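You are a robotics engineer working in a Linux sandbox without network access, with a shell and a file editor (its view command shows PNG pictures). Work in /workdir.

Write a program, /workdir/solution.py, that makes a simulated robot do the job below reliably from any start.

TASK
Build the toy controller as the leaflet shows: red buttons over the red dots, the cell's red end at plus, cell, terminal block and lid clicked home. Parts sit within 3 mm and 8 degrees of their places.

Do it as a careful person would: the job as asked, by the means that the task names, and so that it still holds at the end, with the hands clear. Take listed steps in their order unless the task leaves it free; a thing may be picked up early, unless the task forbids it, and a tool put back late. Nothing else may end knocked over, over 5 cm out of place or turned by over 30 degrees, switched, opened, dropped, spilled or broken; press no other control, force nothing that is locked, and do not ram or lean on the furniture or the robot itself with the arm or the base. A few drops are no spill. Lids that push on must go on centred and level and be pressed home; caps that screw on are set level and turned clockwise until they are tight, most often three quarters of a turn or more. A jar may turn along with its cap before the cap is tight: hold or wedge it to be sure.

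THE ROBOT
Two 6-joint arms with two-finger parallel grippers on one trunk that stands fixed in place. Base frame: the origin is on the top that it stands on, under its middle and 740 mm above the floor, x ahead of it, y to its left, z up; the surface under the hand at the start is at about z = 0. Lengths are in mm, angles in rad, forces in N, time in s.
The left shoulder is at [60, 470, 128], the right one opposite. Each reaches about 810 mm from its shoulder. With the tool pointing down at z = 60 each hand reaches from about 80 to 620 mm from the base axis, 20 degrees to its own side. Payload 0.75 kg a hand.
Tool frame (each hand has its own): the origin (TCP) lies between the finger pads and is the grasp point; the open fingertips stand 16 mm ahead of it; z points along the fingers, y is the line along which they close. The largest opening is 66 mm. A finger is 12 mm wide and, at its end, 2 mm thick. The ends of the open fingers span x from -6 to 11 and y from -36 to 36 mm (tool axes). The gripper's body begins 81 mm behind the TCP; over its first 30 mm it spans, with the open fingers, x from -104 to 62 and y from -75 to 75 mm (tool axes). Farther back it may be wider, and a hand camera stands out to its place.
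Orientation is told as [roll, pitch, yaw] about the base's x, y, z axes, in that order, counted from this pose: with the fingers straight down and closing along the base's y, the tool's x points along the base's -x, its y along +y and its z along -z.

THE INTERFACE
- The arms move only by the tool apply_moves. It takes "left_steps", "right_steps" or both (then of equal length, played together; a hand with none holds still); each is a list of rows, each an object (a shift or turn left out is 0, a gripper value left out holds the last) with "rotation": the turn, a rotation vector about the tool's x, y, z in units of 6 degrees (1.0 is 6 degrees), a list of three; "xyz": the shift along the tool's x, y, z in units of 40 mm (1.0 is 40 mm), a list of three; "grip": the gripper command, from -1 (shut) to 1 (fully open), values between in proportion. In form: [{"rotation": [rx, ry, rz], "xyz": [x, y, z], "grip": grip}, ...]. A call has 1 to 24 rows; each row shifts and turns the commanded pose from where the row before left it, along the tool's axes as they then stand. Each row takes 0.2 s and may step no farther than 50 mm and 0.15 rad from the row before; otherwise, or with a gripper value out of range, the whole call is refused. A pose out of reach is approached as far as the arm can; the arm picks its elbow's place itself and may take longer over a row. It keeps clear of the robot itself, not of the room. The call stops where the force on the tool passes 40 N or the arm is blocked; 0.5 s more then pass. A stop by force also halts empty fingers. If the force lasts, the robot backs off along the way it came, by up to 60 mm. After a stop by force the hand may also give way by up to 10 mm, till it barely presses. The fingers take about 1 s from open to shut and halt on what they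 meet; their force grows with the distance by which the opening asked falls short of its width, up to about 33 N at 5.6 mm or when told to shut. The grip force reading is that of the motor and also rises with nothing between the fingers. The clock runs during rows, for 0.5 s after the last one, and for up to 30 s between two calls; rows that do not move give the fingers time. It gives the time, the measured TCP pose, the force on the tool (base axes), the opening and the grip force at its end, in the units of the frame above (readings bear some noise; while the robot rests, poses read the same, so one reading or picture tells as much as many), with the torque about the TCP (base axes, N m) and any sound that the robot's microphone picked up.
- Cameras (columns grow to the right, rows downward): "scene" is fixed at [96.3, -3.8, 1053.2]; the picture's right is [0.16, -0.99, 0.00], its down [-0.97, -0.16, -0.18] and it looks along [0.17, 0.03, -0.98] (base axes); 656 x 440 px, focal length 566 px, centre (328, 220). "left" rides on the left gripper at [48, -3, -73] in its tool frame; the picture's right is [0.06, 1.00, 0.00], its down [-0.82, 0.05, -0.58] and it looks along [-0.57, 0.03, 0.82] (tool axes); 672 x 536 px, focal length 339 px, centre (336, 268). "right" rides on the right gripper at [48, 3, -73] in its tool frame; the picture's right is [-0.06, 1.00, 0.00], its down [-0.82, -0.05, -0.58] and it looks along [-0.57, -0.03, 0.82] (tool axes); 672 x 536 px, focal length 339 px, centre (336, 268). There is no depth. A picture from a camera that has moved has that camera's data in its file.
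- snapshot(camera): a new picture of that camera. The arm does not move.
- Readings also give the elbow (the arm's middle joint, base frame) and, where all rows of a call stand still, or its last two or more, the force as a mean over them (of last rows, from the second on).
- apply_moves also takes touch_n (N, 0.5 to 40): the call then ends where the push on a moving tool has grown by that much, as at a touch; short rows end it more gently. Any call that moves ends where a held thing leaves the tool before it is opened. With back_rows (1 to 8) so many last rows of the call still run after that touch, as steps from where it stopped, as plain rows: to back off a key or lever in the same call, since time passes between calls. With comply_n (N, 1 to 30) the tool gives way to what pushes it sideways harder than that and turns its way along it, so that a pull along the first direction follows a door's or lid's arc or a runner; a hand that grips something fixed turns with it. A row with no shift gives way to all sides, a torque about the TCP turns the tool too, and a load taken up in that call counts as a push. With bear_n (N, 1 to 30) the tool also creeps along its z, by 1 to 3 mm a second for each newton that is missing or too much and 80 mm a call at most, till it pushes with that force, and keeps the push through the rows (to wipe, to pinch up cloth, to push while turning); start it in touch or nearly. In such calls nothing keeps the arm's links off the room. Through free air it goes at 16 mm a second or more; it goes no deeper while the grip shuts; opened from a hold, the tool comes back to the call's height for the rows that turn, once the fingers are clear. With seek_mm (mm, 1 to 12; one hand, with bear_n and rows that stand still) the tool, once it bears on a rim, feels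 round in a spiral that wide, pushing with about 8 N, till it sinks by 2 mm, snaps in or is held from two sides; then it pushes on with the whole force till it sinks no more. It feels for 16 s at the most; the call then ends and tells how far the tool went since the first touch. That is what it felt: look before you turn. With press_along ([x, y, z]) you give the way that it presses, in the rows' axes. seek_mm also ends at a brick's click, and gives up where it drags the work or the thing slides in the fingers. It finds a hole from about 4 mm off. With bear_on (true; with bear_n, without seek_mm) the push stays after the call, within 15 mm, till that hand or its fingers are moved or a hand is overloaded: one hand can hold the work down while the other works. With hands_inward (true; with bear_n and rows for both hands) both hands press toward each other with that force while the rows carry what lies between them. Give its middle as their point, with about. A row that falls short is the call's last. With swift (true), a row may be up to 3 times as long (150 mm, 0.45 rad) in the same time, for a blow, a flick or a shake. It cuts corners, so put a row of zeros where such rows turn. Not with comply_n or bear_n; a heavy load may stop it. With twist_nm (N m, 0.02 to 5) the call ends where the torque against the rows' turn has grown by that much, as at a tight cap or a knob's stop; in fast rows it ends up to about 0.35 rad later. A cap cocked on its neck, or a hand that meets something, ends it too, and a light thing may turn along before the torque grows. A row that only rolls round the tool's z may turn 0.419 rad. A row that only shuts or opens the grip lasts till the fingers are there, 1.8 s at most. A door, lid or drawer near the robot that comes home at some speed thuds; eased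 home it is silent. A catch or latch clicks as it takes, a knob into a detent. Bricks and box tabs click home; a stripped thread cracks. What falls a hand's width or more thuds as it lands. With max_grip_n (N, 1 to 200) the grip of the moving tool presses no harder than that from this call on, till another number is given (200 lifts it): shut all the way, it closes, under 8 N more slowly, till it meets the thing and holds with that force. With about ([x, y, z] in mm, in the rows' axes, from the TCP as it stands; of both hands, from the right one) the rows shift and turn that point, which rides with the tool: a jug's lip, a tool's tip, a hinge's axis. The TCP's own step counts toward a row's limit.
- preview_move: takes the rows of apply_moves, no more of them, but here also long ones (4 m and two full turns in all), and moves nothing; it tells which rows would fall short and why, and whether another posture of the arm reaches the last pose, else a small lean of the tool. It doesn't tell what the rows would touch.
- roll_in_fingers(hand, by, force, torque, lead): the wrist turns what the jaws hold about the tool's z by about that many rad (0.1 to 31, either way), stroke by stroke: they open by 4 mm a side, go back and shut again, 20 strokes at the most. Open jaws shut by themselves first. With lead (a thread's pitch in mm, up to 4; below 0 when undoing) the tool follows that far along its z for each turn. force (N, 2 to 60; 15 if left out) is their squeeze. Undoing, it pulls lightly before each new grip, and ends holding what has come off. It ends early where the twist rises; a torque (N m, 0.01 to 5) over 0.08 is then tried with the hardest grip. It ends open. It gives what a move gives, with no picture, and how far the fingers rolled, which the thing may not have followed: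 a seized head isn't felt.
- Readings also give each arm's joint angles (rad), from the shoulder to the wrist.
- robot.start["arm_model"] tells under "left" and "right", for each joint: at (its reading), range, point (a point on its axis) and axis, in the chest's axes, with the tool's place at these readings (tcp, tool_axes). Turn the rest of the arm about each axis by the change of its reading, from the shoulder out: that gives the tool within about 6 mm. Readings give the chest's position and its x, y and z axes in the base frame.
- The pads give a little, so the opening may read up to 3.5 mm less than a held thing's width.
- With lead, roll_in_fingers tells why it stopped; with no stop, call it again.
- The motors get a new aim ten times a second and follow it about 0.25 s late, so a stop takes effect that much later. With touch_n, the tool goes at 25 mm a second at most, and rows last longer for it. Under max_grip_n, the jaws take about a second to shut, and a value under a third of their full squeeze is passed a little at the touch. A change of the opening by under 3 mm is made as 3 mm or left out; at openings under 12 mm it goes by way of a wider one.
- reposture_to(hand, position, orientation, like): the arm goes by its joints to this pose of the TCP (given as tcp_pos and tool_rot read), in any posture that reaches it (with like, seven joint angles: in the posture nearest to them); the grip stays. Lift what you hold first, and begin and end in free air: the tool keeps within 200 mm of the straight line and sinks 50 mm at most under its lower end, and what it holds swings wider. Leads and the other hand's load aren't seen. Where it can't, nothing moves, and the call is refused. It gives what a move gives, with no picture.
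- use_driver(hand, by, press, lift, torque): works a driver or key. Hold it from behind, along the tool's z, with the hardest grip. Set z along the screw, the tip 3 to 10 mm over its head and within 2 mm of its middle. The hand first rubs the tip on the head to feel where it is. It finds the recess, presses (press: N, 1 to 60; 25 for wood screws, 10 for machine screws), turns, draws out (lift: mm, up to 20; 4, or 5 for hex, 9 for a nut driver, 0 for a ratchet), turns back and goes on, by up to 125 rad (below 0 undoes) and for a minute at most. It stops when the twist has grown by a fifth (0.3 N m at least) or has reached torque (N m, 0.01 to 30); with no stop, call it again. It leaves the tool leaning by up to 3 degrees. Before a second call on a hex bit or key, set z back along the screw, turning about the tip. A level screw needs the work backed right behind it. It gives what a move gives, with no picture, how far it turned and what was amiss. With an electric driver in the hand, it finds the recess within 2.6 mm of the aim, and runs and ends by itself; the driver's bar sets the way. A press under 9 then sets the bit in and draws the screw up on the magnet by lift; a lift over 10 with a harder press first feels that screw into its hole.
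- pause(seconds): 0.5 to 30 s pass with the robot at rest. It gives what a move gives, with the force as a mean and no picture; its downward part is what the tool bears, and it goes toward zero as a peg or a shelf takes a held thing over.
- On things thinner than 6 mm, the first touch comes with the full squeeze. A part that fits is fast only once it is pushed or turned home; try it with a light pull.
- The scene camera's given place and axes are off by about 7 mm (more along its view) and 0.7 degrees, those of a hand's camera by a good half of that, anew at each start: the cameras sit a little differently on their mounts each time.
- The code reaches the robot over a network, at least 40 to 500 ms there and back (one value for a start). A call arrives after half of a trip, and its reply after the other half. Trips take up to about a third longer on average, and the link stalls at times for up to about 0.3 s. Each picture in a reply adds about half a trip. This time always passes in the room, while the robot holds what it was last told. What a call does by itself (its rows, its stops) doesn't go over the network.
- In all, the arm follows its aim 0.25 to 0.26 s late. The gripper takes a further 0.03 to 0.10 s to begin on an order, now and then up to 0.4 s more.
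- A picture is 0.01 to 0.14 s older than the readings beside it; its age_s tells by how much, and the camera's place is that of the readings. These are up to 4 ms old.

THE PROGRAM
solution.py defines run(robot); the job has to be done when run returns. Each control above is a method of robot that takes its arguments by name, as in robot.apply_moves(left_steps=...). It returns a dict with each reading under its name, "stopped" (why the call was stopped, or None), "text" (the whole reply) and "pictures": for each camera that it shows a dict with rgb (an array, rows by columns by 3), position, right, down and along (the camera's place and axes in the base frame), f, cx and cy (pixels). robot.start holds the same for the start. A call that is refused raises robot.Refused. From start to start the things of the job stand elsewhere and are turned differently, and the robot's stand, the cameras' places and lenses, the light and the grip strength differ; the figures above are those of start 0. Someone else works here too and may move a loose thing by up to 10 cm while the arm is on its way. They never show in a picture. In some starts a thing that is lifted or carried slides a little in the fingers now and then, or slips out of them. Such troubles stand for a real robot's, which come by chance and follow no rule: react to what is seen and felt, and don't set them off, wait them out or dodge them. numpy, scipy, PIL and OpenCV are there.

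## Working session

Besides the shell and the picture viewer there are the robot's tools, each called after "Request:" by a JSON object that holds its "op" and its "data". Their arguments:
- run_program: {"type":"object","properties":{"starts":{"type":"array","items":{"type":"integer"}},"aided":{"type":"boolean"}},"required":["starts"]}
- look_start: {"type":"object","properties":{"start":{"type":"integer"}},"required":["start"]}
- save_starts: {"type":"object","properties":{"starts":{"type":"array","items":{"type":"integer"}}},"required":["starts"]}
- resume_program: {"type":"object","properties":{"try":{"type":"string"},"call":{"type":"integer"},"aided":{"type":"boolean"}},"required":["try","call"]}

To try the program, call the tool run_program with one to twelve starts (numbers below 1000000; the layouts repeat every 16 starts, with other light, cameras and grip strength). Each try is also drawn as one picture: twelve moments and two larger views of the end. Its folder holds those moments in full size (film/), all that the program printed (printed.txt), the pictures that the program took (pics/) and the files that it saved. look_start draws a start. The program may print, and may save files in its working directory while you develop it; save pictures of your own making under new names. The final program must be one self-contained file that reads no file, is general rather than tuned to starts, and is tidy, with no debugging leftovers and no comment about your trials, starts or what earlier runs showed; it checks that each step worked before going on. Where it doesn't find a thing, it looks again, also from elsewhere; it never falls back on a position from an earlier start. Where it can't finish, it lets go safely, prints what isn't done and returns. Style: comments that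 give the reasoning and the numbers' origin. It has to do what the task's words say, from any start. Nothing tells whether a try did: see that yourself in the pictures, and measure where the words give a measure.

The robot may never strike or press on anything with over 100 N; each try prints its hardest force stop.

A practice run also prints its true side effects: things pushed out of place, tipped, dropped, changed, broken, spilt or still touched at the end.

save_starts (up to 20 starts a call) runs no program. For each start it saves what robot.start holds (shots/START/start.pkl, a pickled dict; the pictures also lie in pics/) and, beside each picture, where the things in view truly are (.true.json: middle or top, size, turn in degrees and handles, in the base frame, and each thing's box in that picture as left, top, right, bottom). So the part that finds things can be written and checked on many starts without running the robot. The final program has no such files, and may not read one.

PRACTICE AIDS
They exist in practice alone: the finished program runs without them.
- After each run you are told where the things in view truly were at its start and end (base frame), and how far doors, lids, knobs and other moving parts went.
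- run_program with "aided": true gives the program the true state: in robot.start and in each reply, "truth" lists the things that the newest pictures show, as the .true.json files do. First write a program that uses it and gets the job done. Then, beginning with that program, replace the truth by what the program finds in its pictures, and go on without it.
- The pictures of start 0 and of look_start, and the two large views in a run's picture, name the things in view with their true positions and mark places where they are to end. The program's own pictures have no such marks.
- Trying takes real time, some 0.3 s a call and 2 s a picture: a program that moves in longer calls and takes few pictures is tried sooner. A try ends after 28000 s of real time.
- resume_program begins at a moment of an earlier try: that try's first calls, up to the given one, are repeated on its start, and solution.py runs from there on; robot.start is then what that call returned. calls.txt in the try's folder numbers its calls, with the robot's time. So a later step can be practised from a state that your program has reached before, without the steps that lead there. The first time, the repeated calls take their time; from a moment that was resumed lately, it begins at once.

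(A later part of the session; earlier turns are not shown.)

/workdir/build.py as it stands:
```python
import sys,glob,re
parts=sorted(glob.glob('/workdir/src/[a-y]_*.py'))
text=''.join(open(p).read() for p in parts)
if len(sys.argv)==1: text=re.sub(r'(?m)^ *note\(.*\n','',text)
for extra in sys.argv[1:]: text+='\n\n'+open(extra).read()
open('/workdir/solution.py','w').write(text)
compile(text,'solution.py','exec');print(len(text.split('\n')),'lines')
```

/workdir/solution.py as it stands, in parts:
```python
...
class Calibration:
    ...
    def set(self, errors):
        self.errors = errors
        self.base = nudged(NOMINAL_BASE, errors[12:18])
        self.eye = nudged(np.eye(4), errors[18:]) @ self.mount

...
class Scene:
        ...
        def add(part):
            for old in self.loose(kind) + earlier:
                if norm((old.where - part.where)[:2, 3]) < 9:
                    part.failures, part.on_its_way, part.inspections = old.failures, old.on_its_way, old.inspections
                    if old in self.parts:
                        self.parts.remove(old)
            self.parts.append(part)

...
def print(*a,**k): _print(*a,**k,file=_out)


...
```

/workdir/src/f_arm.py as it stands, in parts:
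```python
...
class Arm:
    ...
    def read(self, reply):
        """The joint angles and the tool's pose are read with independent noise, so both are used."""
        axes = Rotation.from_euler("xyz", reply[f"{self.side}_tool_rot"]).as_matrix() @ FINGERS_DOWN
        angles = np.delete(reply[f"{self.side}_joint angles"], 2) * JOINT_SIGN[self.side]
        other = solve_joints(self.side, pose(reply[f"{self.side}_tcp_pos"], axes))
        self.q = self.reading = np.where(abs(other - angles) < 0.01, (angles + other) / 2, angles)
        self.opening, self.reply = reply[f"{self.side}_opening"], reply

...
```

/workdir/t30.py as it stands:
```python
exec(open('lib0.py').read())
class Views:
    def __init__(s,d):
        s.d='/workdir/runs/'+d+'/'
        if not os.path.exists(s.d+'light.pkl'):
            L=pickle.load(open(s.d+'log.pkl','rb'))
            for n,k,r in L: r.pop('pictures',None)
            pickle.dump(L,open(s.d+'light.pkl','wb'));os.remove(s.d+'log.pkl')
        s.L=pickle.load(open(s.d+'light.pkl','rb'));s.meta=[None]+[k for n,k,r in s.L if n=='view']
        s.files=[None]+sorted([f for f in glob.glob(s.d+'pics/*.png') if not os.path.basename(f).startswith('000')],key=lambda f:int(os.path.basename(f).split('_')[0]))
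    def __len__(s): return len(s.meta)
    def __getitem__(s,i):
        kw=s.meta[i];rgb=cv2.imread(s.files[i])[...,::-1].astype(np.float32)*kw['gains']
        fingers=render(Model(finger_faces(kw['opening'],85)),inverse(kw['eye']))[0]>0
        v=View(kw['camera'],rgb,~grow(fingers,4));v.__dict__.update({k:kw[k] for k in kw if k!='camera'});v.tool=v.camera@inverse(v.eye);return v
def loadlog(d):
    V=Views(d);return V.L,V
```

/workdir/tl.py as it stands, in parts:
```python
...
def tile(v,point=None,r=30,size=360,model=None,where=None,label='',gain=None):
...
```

Request:
{"op": "run_program", "data": {"starts": [50,51,54,55,57,60,61,63], "aided": true}}

```text
start 50: the program ran to its end; ended at 1079 s after 562 calls; force stops 0; side effects: none; picture: runs/032_start50/film.png
truly, at the start (base frame, mm): large micro switch middle [313.0, 282.0, 20.0], turned 101.0 degrees; large micro switch middle [204.0, 166.0, 20.0], turned -46.0 degrees; large micro switch middle [210.0, 113.0, 20.0], turned 120.0 degrees; large micro switch middle [178.0, 236.0, 9.0], turned 143.0 degrees; large micro switch middle [280.0, 187.0, 20.0], turned 56.0 degrees; large micro switch middle [480.0, 105.0, 20.0], turned 166.0 degrees; large micro switch middle [346.0, 187.0, 20.0], turned -49.0 degrees; large micro switch middle [418.0, 143.0, 20.0], turned -163.0 degrees; wooden key pad middle [296.0, -260.0, 21.0], turned 152.0 degrees; wooden key pad middle [308.0, -210.0, 21.0], turned -60.0 degrees; wooden key pad middle [363.0, -220.0, 21.0], turned 166.0 degrees; wooden key pad middle [394.0, -341.0, 21.0], turned 69.0 degrees; wooden key pad middle [321.0, -326.0, 21.0], turned -151.0 degrees; wooden key pad middle [251.0, -359.0, 21.0], turned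 101.0 degrees; wooden key pad middle [448.0, -219.0, 21.0], turned -163.0 degrees; wooden key pad middle [422.0, -279.0, 21.0], turned 6.0 degrees
truly, at the end (base frame, mm): large micro switch middle [306.0, 23.0, 23.0], turned 0.0 degrees; large micro switch middle [260.0, -92.0, 23.0], turned -180.0 degrees; large micro switch middle [283.0, -70.0, 23.0], turned 90.0 degrees; large micro switch middle [283.0, -115.0, 23.0], turned -90.0 degrees; large micro switch middle [283.0, 47.0, 23.0], turned 90.0 degrees; large micro switch middle [306.0, -92.0, 23.0], turned 0.0 degrees; large micro switch middle [260.0, 24.0, 23.0], turned 180.0 degrees; large micro switch middle [283.0, 0.0, 23.0], turned -90.0 degrees; wooden key pad middle [313.0, -93.0, 43.0], turned -90.0 degrees; wooden key pad middle [283.0, 54.0, 43.0], turned -180.0 degrees; wooden key pad middle [253.0, 23.0, 43.0], turned 90.0 degrees; wooden key pad middle [313.0, 23.0, 43.0], turned -89.0 degrees; wooden key pad middle [283.0, -62.0, 43.0], turned -180.0 degrees; wooden key pad middle [253.0, -93.0, 43.0], turned 90.0 degrees; wooden key pad middle [283.0, -122.0, 43.0], turned -180.0 degrees; wooden key pad middle [283.0, -6.0, 43.0], turned 0.0 degrees
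wall 1771 cpu 239 troubles 0 rss 517

start 51: the program ran to its end; ended at 1177 s after 587 calls; force stops 0; side effects: none; picture: runs/032_start51/film.png
truly, at the start (base frame, mm): large micro switch middle [189.0, 220.0, 9.0], turned -65.0 degrees; large micro switch middle [220.0, 168.0, 20.0], turned 97.0 degrees; large micro switch middle [151.0, 83.0, 9.0], turned 163.0 degrees; large micro switch middle [220.0, 275.0, 9.0], turned -60.0 degrees; large micro switch middle [325.0, 113.0, 20.0], turned -105.0 degrees; large micro switch middle [390.0, 152.0, 20.0], turned -53.0 degrees; large micro switch middle [487.0, 46.0, 20.0], turned -118.0 degrees; large micro switch middle [486.0, 209.0, 20.0], turned 75.0 degrees; wooden key pad middle [268.0, -250.0, 21.0], turned -90.0 degrees; wooden key pad middle [472.0, -247.0, 21.0], turned 28.0 degrees; wooden key pad middle [465.0, -333.0, 21.0], turned 21.0 degrees; wooden key pad middle [434.0, -395.0, 21.0], turned -114.0 degrees; wooden key pad middle [316.0, -305.0, 21.0], turned -144.0 degrees; wooden key pad middle [455.0, -288.0, 21.0], turned 124.0 degrees; wooden key pad middle [376.0, -332.0, 21.0], turned -116.0 degrees; wooden key pad middle [349.0, -409.0, 21.0], turned 127.0 degrees
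truly, at the end (base frame, mm): large micro switch middle [261.0, -143.0, 23.0], turned 179.0 degrees; large micro switch middle [307.0, -28.0, 23.0], turned 0.0 degrees; large micro switch middle [284.0, -50.0, 23.0], turned -90.0 degrees; large micro switch middle [284.0, -121.0, 23.0], turned 90.0 degrees; large micro switch middle [306.0, -144.0, 23.0], turned 0.0 degrees; large micro switch middle [260.0, -28.0, 23.0], turned -180.0 degrees; large micro switch middle [283.0, -167.0, 23.0], turned -90.0 degrees; large micro switch middle [284.0, -5.0, 23.0], turned 90.0 degrees; wooden key pad middle [253.0, -143.0, 43.0], turned -90.0 degrees; wooden key pad middle [283.0, -113.0, 43.0], turned -1.0 degrees; wooden key pad middle [284.0, -58.0, 43.0], turned 0.0 degrees; wooden key pad middle [314.0, -27.0, 43.0], turned -90.0 degrees; wooden key pad middle [314.0, -144.0, 43.0], turned -91.0 degrees; wooden key pad middle [254.0, -28.0, 43.0], turned 90.0 degrees; wooden key pad middle [284.0, 2.0, 43.0], turned 0.0 degrees; wooden key pad middle [283.0, -174.0, 43.0], turned 179.0 degrees
wall 1782 cpu 227 troubles 0 rss 464

start 54: the program ran to its end; ended at 1185 s after 548 calls; force stops 0; side effects: none; picture: runs/032_start54/film.png
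truly, at the start (base frame, mm): large micro switch middle [300.0, 336.0, 20.0], turned 169.0 degrees; large micro switch middle [257.0, 210.0, 20.0], turned 48.0 degrees; large micro switch middle [192.0, 280.0, 15.0], turned -37.0 degrees; large micro switch middle [204.0, 382.0, 9.0], turned 140.0 degrees; large micro switch middle [323.0, 176.0, 20.0], turned 79.0 degrees; large micro switch middle [358.0, 146.0, 20.0], turned -2.0 degrees; large micro switch middle [402.0, 285.0, 20.0], turned 176.0 degrees; large micro switch middle [411.0, 224.0, 20.0], turned -53.0 degrees; wooden key pad middle [263.0, -338.0, 7.0], turned 108.0 degrees; wooden key pad middle [445.0, -254.0, 21.0], turned 65.0 degrees; wooden key pad middle [473.0, -136.0, 21.0], turned 83.0 degrees; wooden key pad middle [384.0, -172.0, 21.0], turned -98.0 degrees; wooden key pad middle [365.0, -339.0, 7.0], turned -171.0 degrees; wooden key pad middle [388.0, -349.0, 7.0], turned -171.0 degrees; wooden key pad middle [335.0, -217.0, 21.0], turned 52.0 degrees; wooden key pad middle [279.0, -213.0, 21.0], turned -28.0 degrees
truly, at the end (base frame, mm): large micro switch middle [283.0, -20.0, 23.0], turned 90.0 degrees; large micro switch middle [260.0, -43.0, 23.0], turned 180.0 degrees; large micro switch middle [306.0, -43.0, 23.0], turned 0.0 degrees; large micro switch middle [282.0, -66.0, 23.0], turned -90.0 degrees; large micro switch middle [260.0, 73.0, 23.0], turned 180.0 degrees; large micro switch middle [283.0, 50.0, 23.0], turned -90.0 degrees; large micro switch middle [283.0, 96.0, 23.0], turned 90.0 degrees; large micro switch middle [306.0, 73.0, 23.0], turned 0.0 degrees; wooden key pad middle [253.0, -43.0, 43.0], turned 90.0 degrees; wooden key pad middle [282.0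, 43.0, 43.0], turned 180.0 degrees; wooden key pad middle [252.0, 73.0, 43.0], turned 90.0 degrees; wooden key pad middle [313.0, 73.0, 43.0], turned 90.0 degrees; wooden key pad middle [282.0, -13.0, 43.0], turned 0.0 degrees; wooden key pad middle [313.0, -43.0, 43.0], turned -90.0 degrees; wooden key pad middle [283.0, 103.0, 43.0], turned 0.0 degrees; wooden key pad middle [283.0, -73.0, 43.0], turned 0.0 degrees
wall 1863 cpu 202 troubles 0 rss 452

start 55: the program ran to its end; ended at 1065 s after 555 calls; force stops 0; side effects: none; picture: runs/032_start55/film.png
truly, at the start (base frame, mm): large micro switch middle [218.0, 286.0, 20.0], turned -109.0 degrees; large micro switch middle [160.0, 158.0, 9.0], turned -162.0 degrees; large micro switch middle [234.0, 234.0, 20.0], turned -130.0 degrees; large micro switch middle [235.0, 342.0, 9.0], turned -141.0 degrees; large micro switch middle [497.0, 258.0, 20.0], turned 152.0 degrees; large micro switch middle [326.0, 179.0, 20.0], turned 138.0 degrees; large micro switch middle [410.0, 167.0, 20.0], turned -179.0 degrees; large micro switch middle [387.0, 215.0, 20.0], turned 66.0 degrees; wooden key pad middle [409.0, -205.0, 21.0], turned 93.0 degrees; wooden key pad middle [459.0, -241.0, 21.0], turned -40.0 degrees; wooden key pad middle [289.0, -239.0, 21.0], turned -136.0 degrees; wooden key pad middle [247.0, -396.0, 7.0], turned -152.0 degrees; wooden key pad middle [317.0, -343.0, 21.0], turned -125.0 degrees; wooden key pad middle [492.0, -193.0, 21.0], turned -132.0 degrees; wooden key pad middle [379.0, -256.0, 21.0], turned 1.0 degrees; wooden key pad middle [431.0, -324.0, 21.0], turned 168.0 degrees
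truly, at the end (base frame, mm): large micro switch middle [306.0, -94.0, 23.0], turned 0.0 degrees; large micro switch middle [284.0, -117.0, 23.0], turned -90.0 degrees; large micro switch middle [284.0, -1.0, 23.0], turned -90.0 degrees; large micro switch middle [261.0, -93.0, 23.0], turned -180.0 degrees; large micro switch middle [284.0, -71.0, 23.0], turned 90.0 degrees; large micro switch middle [261.0, 22.0, 23.0], turned -180.0 degrees; large micro switch middle [307.0, 22.0, 23.0], turned 0.0 degrees; large micro switch middle [284.0, 46.0, 23.0], turned 90.0 degrees; wooden key pad middle [283.0, 52.0, 43.0], turned 0.0 degrees; wooden key pad middle [253.0, 22.0, 43.0], turned 90.0 degrees; wooden key pad middle [284.0, -124.0, 43.0], turned -180.0 degrees; wooden key pad middle [284.0, -64.0, 43.0], turned 0.0 degrees; wooden key pad middle [314.0, -94.0, 43.0], turned 90.0 degrees; wooden key pad middle [254.0, -94.0, 43.0], turned 91.0 degrees; wooden key pad middle [313.0, 23.0, 43.0], turned -89.0 degrees; wooden key pad middle [284.0, -8.0, 43.0], turned -180.0 degrees
wall 1595 cpu 210 troubles 0 rss 456

start 57: the program ran to its end; ended at 1090 s after 568 calls; force stops 0; side effects: none; picture: runs/032_start57/film.png
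truly, at the start (base frame, mm): large micro switch middle [209.0, 276.0, 20.0], turned 117.0 degrees; large micro switch middle [162.0, 219.0, 9.0], turned 19.0 degrees; large micro switch middle [216.0, 219.0, 20.0], turned -41.0 degrees; large micro switch middle [250.0, 334.0, 9.0], turned -88.0 degrees; large micro switch middle [485.0, 93.0, 20.0], turned 17.0 degrees; large micro switch middle [363.0, 110.0, 20.0], turned -7.0 degrees; large micro switch middle [491.0, 257.0, 20.0], turned 136.0 degrees; large micro switch middle [381.0, 250.0, 20.0], turned -36.0 degrees; wooden key pad middle [437.0, -195.0, 21.0], turned 130.0 degrees; wooden key pad middle [476.0, -240.0, 21.0], turned -67.0 degrees; wooden key pad middle [439.0, -296.0, 21.0], turned 111.0 degrees; wooden key pad middle [259.0, -306.0, 21.0], turned -2.0 degrees; wooden key pad middle [388.0, -339.0, 21.0], turned 146.0 degrees; wooden key pad middle [299.0, -250.0, 21.0], turned 52.0 degrees; wooden key pad middle [300.0, -314.0, 21.0], turned -72.0 degrees; wooden key pad middle [389.0, -271.0, 21.0], turned -146.0 degrees
truly, at the end (base frame, mm): large micro switch middle [283.0, -116.0, 23.0], turned -90.0 degrees; large micro switch middle [283.0, -70.0, 23.0], turned 90.0 degrees; large micro switch middle [283.0, 0.0, 23.0], turned -90.0 degrees; large micro switch middle [259.0, -93.0, 23.0], turned -180.0 degrees; large micro switch middle [305.0, -93.0, 23.0], turned 0.0 degrees; large micro switch middle [306.0, 23.0, 23.0], turned 0.0 degrees; large micro switch middle [283.0, 46.0, 23.0], turned 90.0 degrees; large micro switch middle [260.0, 23.0, 23.0], turned -180.0 degrees; wooden key pad middle [252.0, 23.0, 43.0], turned -90.0 degrees; wooden key pad middle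 [283.0, -123.0, 43.0], turned 0.0 degrees; wooden key pad middle [282.0, -7.0, 43.0], turned -180.0 degrees; wooden key pad middle [282.0, -63.0, 43.0], turned 0.0 degrees; wooden key pad middle [312.0, 23.0, 43.0], turned 90.0 degrees; wooden key pad middle [313.0, -93.0, 43.0], turned 90.0 degrees; wooden key pad middle [253.0, -93.0, 43.0], turned -90.0 degrees; wooden key pad middle [282.0, 54.0, 43.0], turned -180.0 degrees
wall 1660 cpu 198 troubles 0 rss 449

start 60: the program ran to its end; ended at 1170 s after 613 calls; force stops 0; side effects: none; picture: runs/032_start60/film.png
truly, at the start (base frame, mm): large micro switch middle [247.0, 239.0, 20.0], turned 58.0 degrees; large micro switch middle [192.0, 122.0, 15.0], turned 171.0 degrees; large micro switch middle [160.0, 176.0, 9.0], turned -23.0 degrees; large micro switch middle [239.0, 188.0, 20.0], turned 46.0 degrees; large micro switch middle [308.0, 137.0, 20.0], turned 86.0 degrees; large micro switch middle [410.0, 207.0, 20.0], turned -27.0 degrees; large micro switch middle [437.0, 70.0, 20.0], turned -134.0 degrees; large micro switch middle [499.0, 153.0, 20.0], turned 85.0 degrees; wooden key pad middle [294.0, -374.0, 21.0], turned 15.0 degrees; wooden key pad middle [313.0, -293.0, 21.0], turned 93.0 degrees; wooden key pad middle [455.0, -287.0, 21.0], turned -45.0 degrees; wooden key pad middle [393.0, -261.0, 21.0], turned -146.0 degrees; wooden key pad middle [262.0, -320.0, 21.0], turned 7.0 degrees; wooden key pad middle [391.0, -335.0, 21.0], turned 42.0 degrees; wooden key pad middle [383.0, -470.0, 10.0], turned 26.0 degrees; wooden key pad middle [288.0, -251.0, 20.0], turned 5.0 degrees
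truly, at the end (base frame, mm): large micro switch middle [283.0, -49.0, 23.0], turned -90.0 degrees; large micro switch middle [260.0, -142.0, 23.0], turned -180.0 degrees; large micro switch middle [283.0, -120.0, 23.0], turned 90.0 degrees; large micro switch middle [305.0, -27.0, 23.0], turned 0.0 degrees; large micro switch middle [283.0, -4.0, 23.0], turned 90.0 degrees; large micro switch middle [260.0, -27.0, 23.0], turned 180.0 degrees; large micro switch middle [282.0, -165.0, 23.0], turned -90.0 degrees; large micro switch middle [305.0, -142.0, 23.0], turned 0.0 degrees; wooden key pad middle [313.0, -142.0, 43.0], turned 90.0 degrees; wooden key pad middle [283.0, 4.0, 43.0], turned -180.0 degrees; wooden key pad middle [283.0, -57.0, 43.0], turned 0.0 degrees; wooden key pad middle [253.0, -27.0, 43.0], turned -90.0 degrees; wooden key pad middle [282.0, -113.0, 43.0], turned 0.0 degrees; wooden key pad middle [313.0, -27.0, 43.0], turned 90.0 degrees; wooden key pad middle [253.0, -142.0, 43.0], turned -90.0 degrees; wooden key pad middle [282.0, -173.0, 43.0], turned -180.0 degrees
wall 1833 cpu 237 troubles 0 rss 498

start 61: the program ran to its end; ended at 1271 s after 621 calls; force stops 0; side effects: none; picture: runs/032_start61/film.png
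truly, at the start (base frame, mm): large micro switch middle [239.0, 299.0, 20.0], turned -121.0 degrees; large micro switch middle [231.0, 146.0, 20.0], turned 168.0 degrees; large micro switch middle [182.0, 127.0, 9.0], turned -94.0 degrees; large micro switch middle [290.0, 284.0, 20.0], turned -44.0 degrees; large micro switch middle [289.0, 144.0, 20.0], turned -23.0 degrees; large micro switch middle [482.0, 147.0, 20.0], turned 152.0 degrees; large micro switch middle [413.0, 120.0, 20.0], turned -41.0 degrees; large micro switch middle [500.0, 227.0, 20.0], turned -69.0 degrees; wooden key pad middle [374.0, -226.0, 21.0], turned -101.0 degrees; wooden key pad middle [349.0, -415.0, 10.0], turned 41.0 degrees; wooden key pad middle [322.0, -261.0, 21.0], turned -92.0 degrees; wooden key pad middle [464.0, -277.0, 21.0], turned -142.0 degrees; wooden key pad middle [409.0, -247.0, 21.0], turned 154.0 degrees; wooden key pad middle [427.0, -200.0, 21.0], turned 12.0 degrees; wooden key pad middle [479.0, -210.0, 21.0], turned -34.0 degrees; wooden key pad middle [274.0, -381.0, 10.0], turned 65.0 degrees
truly, at the end (base frame, mm): large micro switch middle [284.0, -116.0, 23.0], turned -90.0 degrees; large micro switch middle [284.0, 0.0, 23.0], turned -90.0 degrees; large micro switch middle [306.0, -93.0, 23.0], turned 0.0 degrees; large micro switch middle [261.0, -94.0, 23.0], turned -180.0 degrees; large micro switch middle [261.0, 22.0, 23.0], turned -180.0 degrees; large micro switch middle [284.0, -70.0, 23.0], turned 90.0 degrees; large micro switch middle [307.0, 23.0, 23.0], turned 0.0 degrees; large micro switch middle [284.0, 46.0, 23.0], turned 90.0 degrees; wooden key pad middle [313.0, 22.0, 43.0], turned 90.0 degrees; wooden key pad middle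 [284.0, -64.0, 43.0], turned 0.0 degrees; wooden key pad middle [283.0, 52.0, 43.0], turned -180.0 degrees; wooden key pad middle [284.0, -124.0, 43.0], turned -180.0 degrees; wooden key pad middle [284.0, -8.0, 43.0], turned -180.0 degrees; wooden key pad middle [253.0, 22.0, 43.0], turned 90.0 degrees; wooden key pad middle [254.0, -94.0, 43.0], turned -90.0 degrees; wooden key pad middle [314.0, -94.0, 43.0], turned 90.0 degrees
wall 1988 cpu 232 troubles 0 rss 490

start 63: the program ran to its end; ended at 1304 s after 608 calls; force stops 0; side effects: none; picture: runs/032_start63/film.png
truly, at the start (base frame, mm): large micro switch middle [207.0, 261.0, 20.0], turned 148.0 degrees; large micro switch middle [164.0, 133.0, 9.0], turned -27.0 degrees; large micro switch middle [217.0, 119.0, 20.0], turned -71.0 degrees; large micro switch middle [161.0, 298.0, 9.0], turned -1.0 degrees; large micro switch middle [409.0, 198.0, 20.0], turned 36.0 degrees; large micro switch middle [486.0, 154.0, 20.0], turned 122.0 degrees; large micro switch middle [488.0, 105.0, 20.0], turned -129.0 degrees; large micro switch middle [520.0, -65.0, 9.0], turned 88.0 degrees; wooden key pad middle [451.0, -286.0, 21.0], turned -170.0 degrees; wooden key pad middle [386.0, -209.0, 21.0], turned 87.0 degrees; wooden key pad middle [324.0, -321.0, 21.0], turned -79.0 degrees; wooden key pad middle [451.0, -229.0, 21.0], turned 23.0 degrees; wooden key pad middle [366.0, -265.0, 21.0], turned -93.0 degrees; wooden key pad middle [252.0, -372.0, 21.0], turned -127.0 degrees; wooden key pad middle [299.0, -278.0, 21.0], turned 85.0 degrees; wooden key pad middle [406.0, -300.0, 21.0], turned 1.0 degrees
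truly, at the end (base frame, mm): large micro switch middle [283.0, 0.0, 23.0], turned -90.0 degrees; large micro switch middle [306.0, 23.0, 23.0], turned 0.0 degrees; large micro switch middle [260.0, 23.0, 23.0], turned 180.0 degrees; large micro switch middle [306.0, -93.0, 23.0], turned 0.0 degrees; large micro switch middle [283.0, 46.0, 23.0], turned 90.0 degrees; large micro switch middle [283.0, -70.0, 23.0], turned 90.0 degrees; large micro switch middle [283.0, -116.0, 23.0], turned -90.0 degrees; large micro switch middle [260.0, -93.0, 23.0], turned -180.0 degrees; wooden key pad middle [283.0, -7.0, 43.0], turned 180.0 degrees; wooden key pad middle [313.0, 23.0, 43.0], turned 90.0 degrees; wooden key pad middle [283.0, -63.0, 43.0], turned 180.0 degrees; wooden key pad middle [283.0, -123.0, 43.0], turned 0.0 degrees; wooden key pad middle [253.0, 23.0, 43.0], turned 90.0 degrees; wooden key pad middle [253.0, -93.0, 43.0], turned -90.0 degrees; wooden key pad middle [313.0, -93.0, 43.0], turned 90.0 degrees; wooden key pad middle [283.0, 53.0, 43.0], turned 180.0 degrees
wall 1972 cpu 205 troubles 2 rss 450
```

```bash
cd /workdir; python3 summ.py 032; for d in runs/032_*; do grep -h "RESULT terminal" $d/debug.txt | tail -1 | awk '{gsub(/[\[\]]/," "); printf "%s ", $6}'; done; echo; for d in runs/032_*; do grep -h "RESULT lid" $d/debug.txt | tail -1 | awk '{gsub(/[\[\]]/," "); printf "%s ", $5}'; done; echo; for d in runs/03[12]_*; do grep -h "RESULT cell" $d/debug.txt | tail -1 | awk '{gsub(/[\[\]]/," "); printf "%s ", $5}'; done
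```

```text
032_start50 ['The controller is built.'] plans 29 downs 20 n 19 max xy 0.6 z 1.2 ang 2.9 minmerit 0.73
032_start51 ['The controller is built.'] plans 33 downs 20 n 19 max xy 1.2 z 0.8 ang 2.4 minmerit 0.73
032_start54 ['The controller is built.'] plans 28 downs 21 n 19 max xy 0.8 z 0.9 ang 1.6 minmerit 0.77
032_start55 ['The controller is built.'] plans 32 downs 19 n 19 max xy 0.5 z 1.0 ang 1.5 minmerit 0.74
032_start57 ['The controller is built.'] plans 30 downs 21 n 19 max xy 1.1 z 1.0 ang 1.9 minmerit 0.76
032_start60 ['The controller is built.'] plans 35 downs 20 n 19 max xy 1.4 z 0.9 ang 3.1 minmerit 0.77
032_start61 ['The controller is built.'] plans 32 downs 20 n 19 max xy 0.8 z 0.8 ang 2.2 minmerit 0.78
032_start63 ['The controller is built.'] plans 32 downs 19 n 19 max xy 0.9 z 1.1 ang 1.4 minmerit 0.76
  #84 c230 TROUBLE the fingers don't hold the switch as they should
  #118 c343 TROUBLE the fingers don't hold the switch as they should
-0.12 -0.02 -0.28 -0.07 -0.13 -0.07 -0.02 -0.1 
-0.71 -0.51 -0.57 -0.71 -0.71 -0.54 -0.48 -0.66 
0.6 0.75 0.49 0.86 0.1 0.65 0.59 0.64 0.94 0.49 0.35 0.73 0.48 0.49 0.55 0.55 
```

```bash
cd /workdir; export OMP_NUM_THREADS=1; f(){ n=$(grep -n "look #$2 " runs/$1/debug.txt | cut -d: -f1); sed -n "$((n-$3)),$((n+$4))p" runs/$1/debug.txt | grep -v "^   look"| sed -E 's/ +/ /g; s/\[ /[/g; s/ \]/]/g' | cut -c1-150; echo; }; f 032_start63 84 7 12;  f 032_start63 118 7 12; cat > /tmp/v.py <<'EOF'
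exec(open('/workdir/tl.py').read())
ims=[]
for d,ks in(('032_start63',(83,84,85,117,118,119)),):
    L,V=loadlog(d)
    for k in ks: ims.append(tile(V[k],r=40,size=340,label=k))
cv2.imwrite('/tmp/m.png',np.vstack([np.hstack(ims[:3]),np.hstack(ims[3:])]))
EOF
python3 /tmp/v.py
```

```text
fixture [-0.49 0.58] 0.12
fixture [-0.36 0.55] 0.16
RESULT left switch 2 [0.16 0.24 -0.42 -0. 0. -0.] 0.77 False
fixture [-0.47 0.62] 0.12
fixture [-0.36 0.78] 0.16
RESULT left switch 1 [-0.12 -0.26 -0.39 -0. 0. 0.] 0.9 False
PLAN switch [-189.05 203.21 18.9] [0. -0. 1.] 0.87 left right switch 3 1.7 None 488.9 9.7 9.95
over 0 [-1.24 -0.55 1.36]
over 1 [-0.69 0.57 1.02]
take switch [-0.74 1.07 0.69]
opening 0.0 9.7 26.2
Trying again, since the fingers don't hold the switch as they should.
TROUBLE the fingers don't hold the switch as they should
PLAN switch [-194.08 133.27 18.9] [0. 0. 1.] 0.91 left right switch 3 1.68 [-0.24 0.52 -0.82] 510.1 9.7 9.95
PLAN switch [-194.05 133.27 18.89] [0. -0. 1.] 0.94 left right switch 3 1.68 None 522.1 9.7 9.95
over 0 [-1.07 -0.09 1.74]

down False [0.12 -0.05 -0.23 0.23 0.13 0.28] [1.2, 0.9, 6.2] 0
PLAN switch [29.88 237.37 7.9] [0. -0. 1.] 0.8 right None 3.37 None 721.6 27.8 29.85
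over 0 [0.4 0.05 3.11]
over 1 [0.14 -0.18 0.28]
take switch [-0.41 0.3 0.35]
opening 26.7 27.8 33.3
at grasp [1.34 0. -0.57 0. -0.03 -0.] -0.86 -0.18 0.7
Trying again, since the fingers don't hold the switch as they should.
TROUBLE the fingers don't hold the switch as they should
PLAN switch [29.84 237.22 7.87] [0. -0. 1.] 0.85 right None 3.92 None 747.8 27.8 29.85
over 0 [0.02 -0.83 1.87]
over 1 [0.68 -0.39 -1.69]
take switch [0.6 0.11 1.12]
opening 26.7 27.8 32.7
at grasp [0.73 -0. 1.01 -0. 0.09 -0.] -0.92 0.9 0.42
```

View /tmp/m.png

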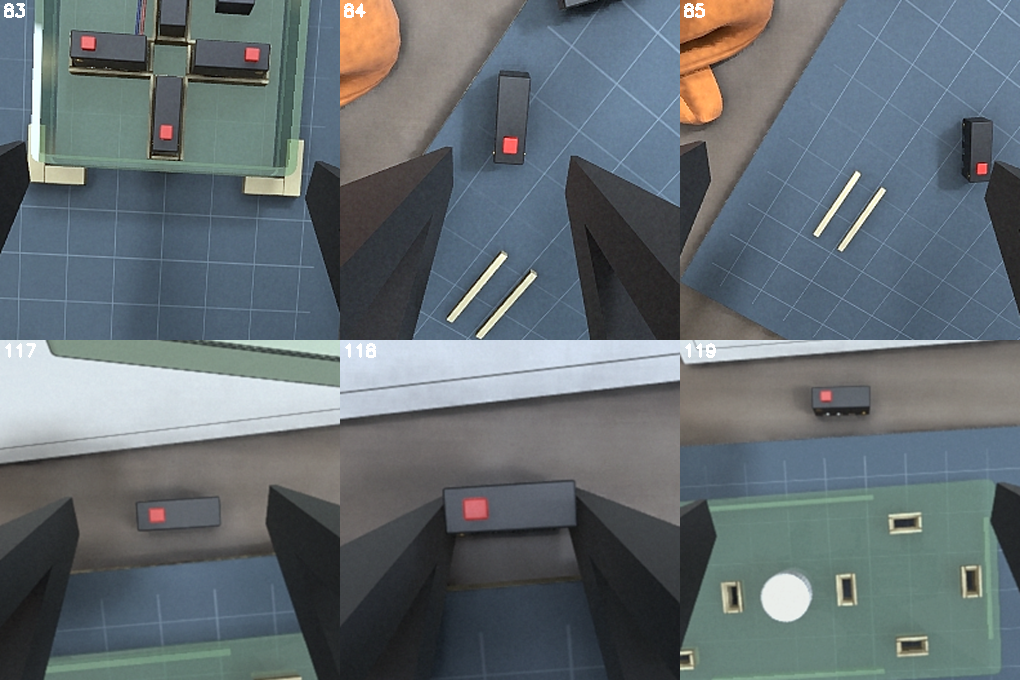

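```bash
cd /workdir; cat src/b_shapes.py; sed -n 250,340p src/c_render.py
```

```text
# ----------------------------------------------------------------------------- shapes
# A shape is a list of flat faces (corners, outward normal, material). All sizes below were
# measured by matching renderings to hand-camera pictures, with the mat's grid as the scale.

def span(half, middle=0):
    return middle - half, middle + half


def hull(material, points):
    points, faces = np.array(points, float), []
    for plane in np.unique(ConvexHull(points).equations.round(5) + 0.0, axis=0):
        corners = points[abs(points @ plane[:3] + plane[3]) < 5e-3]
        spokes = corners - corners.mean(0)
        order = np.argsort(np.arctan2(spokes @ np.cross(plane[:3], spokes[0]), spokes @ spokes[0]))
        faces.append((corners[order], plane[:3], material))
    return faces


def block(material, xs, ys, zs):
    return hull(material, list(itertools.product(xs, ys, zs)))


def ring(middle, radius, axis, n):
    t = np.arange(n) * 2 * np.pi / n
    return np.array(middle) + np.roll(np.c_[0 * t, radius * np.cos(t), radius * np.sin(t)], axis, 1)


def rod(material, middle, radius, axis, ends, n=20):
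    return hull(material, np.vstack([ring(middle + np.eye(3)[axis] * end, radius, axis, n) for end in ends]))


def spot(material, middle, radius, axis, sign=1, n=10):
    """A round mark on a face whose normal is +-axis."""
    return [(ring(middle, radius, axis, n)[::sign], sign * np.eye(3)[axis], material)]


def moved(faces, T):
    return [(apply(T, corners), T[:3, :3] @ normal, material) for corners, normal, material in faces]


def socket(half_x, half_y, wall, bottom, top, lead, drop):
    """Four wooden walls round an opening, whose mouth widens by `lead` over its last `drop` mm."""
    faces = []
    for k in range(4):
        along, inner = (half_x + wall, half_y) if k % 2 == 0 else (half_y + wall, half_x)
        section = [(inner, bottom), (inner + wall, bottom), (inner + wall, top), (inner + lead, top),
                   (inner, top - drop)]
        side = hull("wood", [(x, y, z) for x in span(along) for y, z in section])
        faces += moved(side, pose(axes=rz(k * np.pi / 2)))
    return faces


class Model:
    """A shape made ready for rendering. Faces of one material and direction share one shade."""

    def __init__(self, faces):
        most = max(len(face[0]) for face in faces)
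        self.faces = faces
        self.corners = np.array([np.vstack([c] + [c[-1:]] * (most - len(c))) for c, _, _ in faces])
        self.points = np.unique(self.corners.reshape(-1, 3).round(2), axis=0)
        self.normals = np.array([normal for _, normal, _ in faces])
        self.offsets = (self.normals * self.corners[:, 0]).sum(1)
        keys = [(material, *np.round(normal * 2.2).astype(int)) for _, normal, material in faces]
        shades = list(dict.fromkeys(keys))
        self.shade = np.array([shades.index(key) + 1 for key in keys])
        self.materials = [None] + [key[0] for key in shades]


MAT_TOP, FLOOR, POCKET_TOP, WALL_TOP = 11.0, 14.0, 20.0, 38.0
MAT_X, MAT_Y = span(340), (-80, 220)
GRID_PITCH = 20.0
# The eight arms of the two crosses, left cross first; each frame's x points away from its cross.
ARMS_OF_CROSSES = [pose([x, 0, 0], rz(k * np.pi / 2)) for x in (-58, 58) for k in range(4)]
DOTS = np.array([apply(arm, [30, 0, FLOOR]) for arm in ARMS_OF_CROSSES])
STANDS = [pose([165 + 45 * k, y, 0]) for y in (-15, 55) for k in range(4)]


def housing_faces():
    faces = moved(socket(11.25, 5.8, 2.15, FLOOR, 19, 1, 1.6), pose([0, 24, 0]))
    for arm, dot in zip(ARMS_OF_CROSSES, DOTS):
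        faces += moved(socket(14.25, 5.25, 2.15, FLOOR, POCKET_TOP, 1, 1.6), arm @ pose([23, 0, 0]))
        faces += spot("red", dot + 0.3 * UP, 3.05, 2, n=16)
    for s, colour in ((-1, "black"), (1, "red")):
        faces += block("wood", span(27.8), span(1, -24 + 8.4 * s), (FLOOR, 21))
        faces += block(colour, (28.4 * s, 37.7 * s), span(6.9, -24), (FLOOR, 24.8))
        contact = [(25.8, FLOOR), (28.4, FLOOR), (28.4, 24.8), (26.6, 24.8), (25.8, 23.6)]
        faces += hull("metal", [(s * x, y, z) for y in span(6.9, -24) for x, z in contact])
    for xs, ys in ((span(3.5, 33.2), span(1, -24)), (span(1, 33.2), span(3.5, -24)),
                   (span(3.3, -33.2), span(1.6, -21.6))):
        faces += block("white", xs, ys, (24, 25))
    return faces


def stand_faces():
    return socket(5.55, 2.6, 4, MAT_TOP, 20.5, 0.9, 1.6)


def mat_faces():
    """The mat with what is fixed to it: pad stands, the cell's rest, the stops round the housing."""
    faces = [(corners, normal, None if normal[2] > 0.5 else material)
             for corners, normal, material in block("wood", MAT_X, MAT_Y, (0, MAT_TOP))]
    for stand in STANDS:
        faces += moved(stand_faces(), stand)
    for s in (-1, 1):
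        faces += block("wood", span(20, -255), span(1.6, 165 + 7.5 * s), (MAT_TOP, 14))
        for t in (-1, 1):
            faces += block("wood", (86 * s, 110.5 * s), (48.3 * t, 56.5 * t), (MAT_TOP, 20))
            faces += block("wood", (102.3 * s, 110.5 * s), (34 * t, 56.5 * t), (MAT_TOP, 20))
    return faces


def wall_faces():
    """The housing's walls, which tint what lies behind them."""
    return socket(99, 45, 3, MAT_TOP, WALL_TOP, 0, 1)


# Each part's frame is in the middle of its body, z up and x along its length as it is fitted.
def switch_faces():
    faces = block("black", span(13.9), span(4.85), span(7.9))
    faces += block("red", span(2.45, 7), span(2.2), (7, 10.5))
    for x in (-5, 1.5, 8):
        faces += block("metal", span(1.7, x), span(5.15), (-7.5, -3.6))
    for s in (-1, 1):
        faces += spot("brass", (11, 4.9 * s, 5), 1.6, 1, s) + spot("brass", (-11, 4.9 * s, -5), 1.6, 1, s)
    return faces


def terminal_faces():
    """Screws on top, wire holes on both long sides."""
    faces = block("green", span(10.9), span(5.4), span(7.4))
    for x in (-7.5, -2.5, 2.5, 7.5):
        faces += block("steel", span(1.55, x), span(5.6), (-2.2, 2))
        faces += spot("steel", (x, 0, 7.5), 2.1, 2)
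    return faces


def pad_faces():
    return block("wood", span(11), span(6.5), span(4)) + block("wood", span(5), span(2), (-16, -3))


def cell_faces():
    faces = rod("blue", (0, 0, 0), 7, 0, (-24.5, 14.1)) + rod("red", (0, 0, 0), 7, 0, (14.1, 24.1))
    return faces + rod("metal", (0, 0, 0), 2.8, 0, (24, 25.2), 10) + spot("metal", (-24.9, 0, 0), 5.4, 0, -1, 16)


def lid_faces():
    """The knob and the collars of the slots; the plate is see-through. z = 0 is the plate's top."""
    faces = rod("white", (0, 0, 0), 10.9, 2, (0, 14.5), 24)
    for arm in ARMS_OF_CROSSES:
        faces += moved(socket(2.33, 5.35, 2.15, 0, 2.2, 1.2, 1.6), arm @ pose([30, 0, 0]))
    return faces


def finger_section(z):
    """(least x, greatest x, thickness) of a finger at the tool's z: it widens behind its tip."""
    back = TIP - z
    return -1.5 - 0.18 * back, 8.5 + 0.26 * back, 2 + 0.3 * back


def finger_faces(opening, length):
    faces = []
    for s in (-1, 1):
        sections = [(z, *finger_section(z)) for z in (TIP, TIP - length)]
        faces += hull("black", [(x, s * (opening / 2 + t), z) for z, x0, x1, thick in sections
                                for x in (x0, x1) for t in (0, thick)])
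    return faces


TIP, TIP_MIDDLE, WIDE_OPEN = 15.8, 3.5, 66.0
FINGERTIPS = pose([TIP_MIDDLE, 0, TIP])
HOUSING, FIXTURES, WALLS = Model(housing_faces()), Model(housing_faces() + mat_faces()), Model(wall_faces())
    """
    light = blur(np.log(rgb.sum(2) + 18), 1.3)
    gx, gy = cv2.Sobel(light, -1, 1, 0, ksize=1) / 2, cv2.Sobel(light, -1, 0, 1, ksize=1) / 2
    xx, yy = cv2.Sobel(light, -1, 2, 0, ksize=1), cv2.Sobel(light, -1, 0, 2, ksize=1)
    xy = cv2.Sobel(gx, -1, 0, 1, ksize=1) / 2
    strength = np.maximum(np.hypot((xx - yy) / 2, xy) - (xx + yy) / 2, 0)
    angle = np.arctan2(blur(-2 * xy * strength, 3), blur((yy - xx) * strength, 3)) / 2
    nx, ny = np.cos(angle), np.sin(angle)
    curve = xx * nx * nx + 2 * xy * nx * ny + yy * ny * ny
    peak = -(gx * nx + gy * ny) / np.minimum(curve, -1e-6)
    found = (curve < -0.007) & (abs(peak) < 0.55) & where
    _, labels, stats, _ = cv2.connectedComponentsWithStats(found.view(np.uint8))
    found &= stats[labels, cv2.CC_STAT_AREA] >= 12
    normals = np.c_[nx[found], ny[found]]
    return np.argwhere(found)[:, ::-1] + 0.5 + peak[found][:, None] * normals, normals


def settle_on_grid(camera, ray, family, widths):
    """Moves the camera till the rays meet the nearest grid lines. Gives pose, misses (px), information."""
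    across, n = np.eye(3)[family], np.arange(len(ray))
    for width in widths:
        direction = ray @ camera[:3, :3].T
        depth = (MAT_TOP - camera[2, 3]) / direction[:, 2]
        lever = direction * depth[:, None]
        miss = (lever[n, family] + camera[family, 3] + GRID_PITCH / 2) % GRID_PITCH - GRID_PITCH / 2
        slope = across - np.outer(direction[n, family] / direction[:, 2], UP)
        to_pixels = FOCAL / depth / norm((slope @ camera[:3, :3])[:, :2])
        J, miss = np.c_[slope, np.cross(lever, slope)] * to_pixels[:, None], miss * to_pixels
        weighted = J.T / (1 + (miss / width) ** 2) ** 2
        H = weighted @ J + np.diag([0.1] * 3 + [1e3] * 3)
        camera = nudged(camera, -np.linalg.solve(H, weighted @ miss))
    return camera, miss, H


def grid_guesses(camera, ray, planes):
    """Camera poses that suit the grid, for a reading that may be 5 degrees and 15 % in height off."""
    for lean in itertools.product(np.arange(-3, 4) * 0.03, repeat=2):
        axes = rot([*lean, 0]) @ camera[:3, :3]
        normal = planes @ axes.T
        axes = rz(-np.angle(np.exp(4j * np.arctan2(normal[:, 1], normal[:, 0])).sum()) / 4) @ axes
        normal, direction = planes @ axes.T, ray @ axes.T
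        family = (abs(normal[:, 1]) > abs(normal[:, 0])).astype(int)
        # At the right height the lines of each family fall in step with the grid's pitch.
        heights = (camera[2, 3] - MAT_TOP) * np.exp(np.linspace(-0.15, 0.15, 31))
        turns = np.outer(heights, direction[np.arange(len(ray)), family] / -direction[:, 2]) / GRID_PITCH
        sums = np.array([np.exp(2j * np.pi * turns[:, family == k]).sum(1) for k in (0, 1)])
        best = np.argmax(abs(sums).sum(0))
        place = -np.angle(sums[:, best]) / (2 * np.pi) * GRID_PITCH
        place += np.round((camera[:2, 3] - place) / GRID_PITCH) * GRID_PITCH
        yield abs(sums[:, best]).sum(), pose([*place, heights[best] + MAT_TOP], axes)


def camera_from_grid(rgb, on_mat, camera, rough):
    """The camera's true pose (but for whole squares) and its covariance, or None."""
    pixels, normals = line_points(rgb, on_mat)
    near = norm(on_plane(camera, pixels, MAT_TOP) - camera[:3, 3]) < 2.5 * (camera[2, 3] - MAT_TOP)
    ray, normals = rays(pixels[near]), normals[near]
    if len(ray) < 200:
        return None
    planes = np.cross(ray, np.c_[-normals[:, 1], normals[:, 0], np.zeros(len(ray))])
    guesses = [camera]
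    if rough:
        few = slice(None, None, len(ray) // 300 + 1)
        guesses = [g for _, g in sorted(grid_guesses(camera, ray[few], planes[few]), key=lambda g: -g[0])[:4]]
    results = []
    for guess in guesses:
        normal = planes @ guess[:3, :3].T
        family = (abs(normal[:, 1]) > abs(normal[:, 0])).astype(int)
        results.append(settle_on_grid(guess, ray, family, (8, 5, 3, 2, 1, 0.7, 0.5, 0.5)))
    camera, miss, H = max(results, key=lambda result: (abs(result[1]) < 0.8).sum())
    if (abs(miss) < 0.8).mean() < 0.8:      # at the right pose nearly all points lie on their lines
        return None
    # Points along one line share their errors, so each counts as good to 1.5 px only.
    return camera, np.linalg.inv(H) * 1.5 ** 2


def bare_mat(rgb, usable, camera, slack):
    """Pixels that show the blue mat: the bluest wide stretch where the mat should be."""
    coarse = np.argwhere(np.ones((SIZE[1] // 4, SIZE[0] // 4)))[:, ::-1] * 4 + 2
    x, y, _ = on_plane(camera, coarse, MAT_TOP).T
    inside = (abs(x) < MAT_X[1] + slack) & (y > MAT_Y[0] - slack) & (y < MAT_Y[1] + slack)
    inside = np.kron(inside.reshape(SIZE[1] // 4, -1), np.ones((4, 4), bool)) & usable
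    light = np.log(blur(rgb, 2) + 4)
    blue, green = light[..., 2] - light[..., 0], light[..., 2] - light[..., 1]
    if inside.sum() < 3000:
        return np.zeros_like(usable)
    bluest = inside & (blue + green > np.percentile((blue + green)[inside], 80))
    return inside & (abs(blue - np.median(blue[bluest])) < 0.14) & (abs(green - np.median(green[bluest])) < 0.08)
```

```bash
cd /workdir; python3 build.py; awk 'length>120' solution.py; grep -n -i -E "note\(|print\(|open\(|pickle|truth|trial|earlier run|start [0-9]|layout" solution.py; python3 - <<'EOF'
import ast,re
src=open('/workdir/solution.py').read();t=ast.parse(src)
names=set()
for n in ast.walk(t):
    if isinstance(n,(ast.FunctionDef,ast.ClassDef)): names.add(n.name)
    if isinstance(n,ast.Name) and isinstance(n.ctx,ast.Store): names.add(n.id)
    if isinstance(n,ast.Attribute) and isinstance(n.ctx,ast.Store): names.add(n.attr)
print([n for n in names if len(re.findall(r'\b%s\b'%n,src))<2])
# locals that are set and never read
for f in ast.walk(t):
    if isinstance(f,ast.FunctionDef):
        st={n.id for n in ast.walk(f) if isinstance(n,ast.Name) and isinstance(n.ctx,ast.Store)}|{a.arg for a in f.args.args}
        ld={n.id for n in ast.walk(f) if isinstance(n,ast.Name) and isinstance(n.ctx,ast.Load)}
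        if st-ld-{'_','self'}: print(f.name,st-ld-{'_','self'})
EOF
```

```text
2237 lines
2198:                print(f"Trying again, since {trouble}.")
2233:        print(f"Stopped: {trouble}.")
2236:    print("Not done: " + ", ".join(undone) + "." if undone else "The controller is built.")
['run']
```

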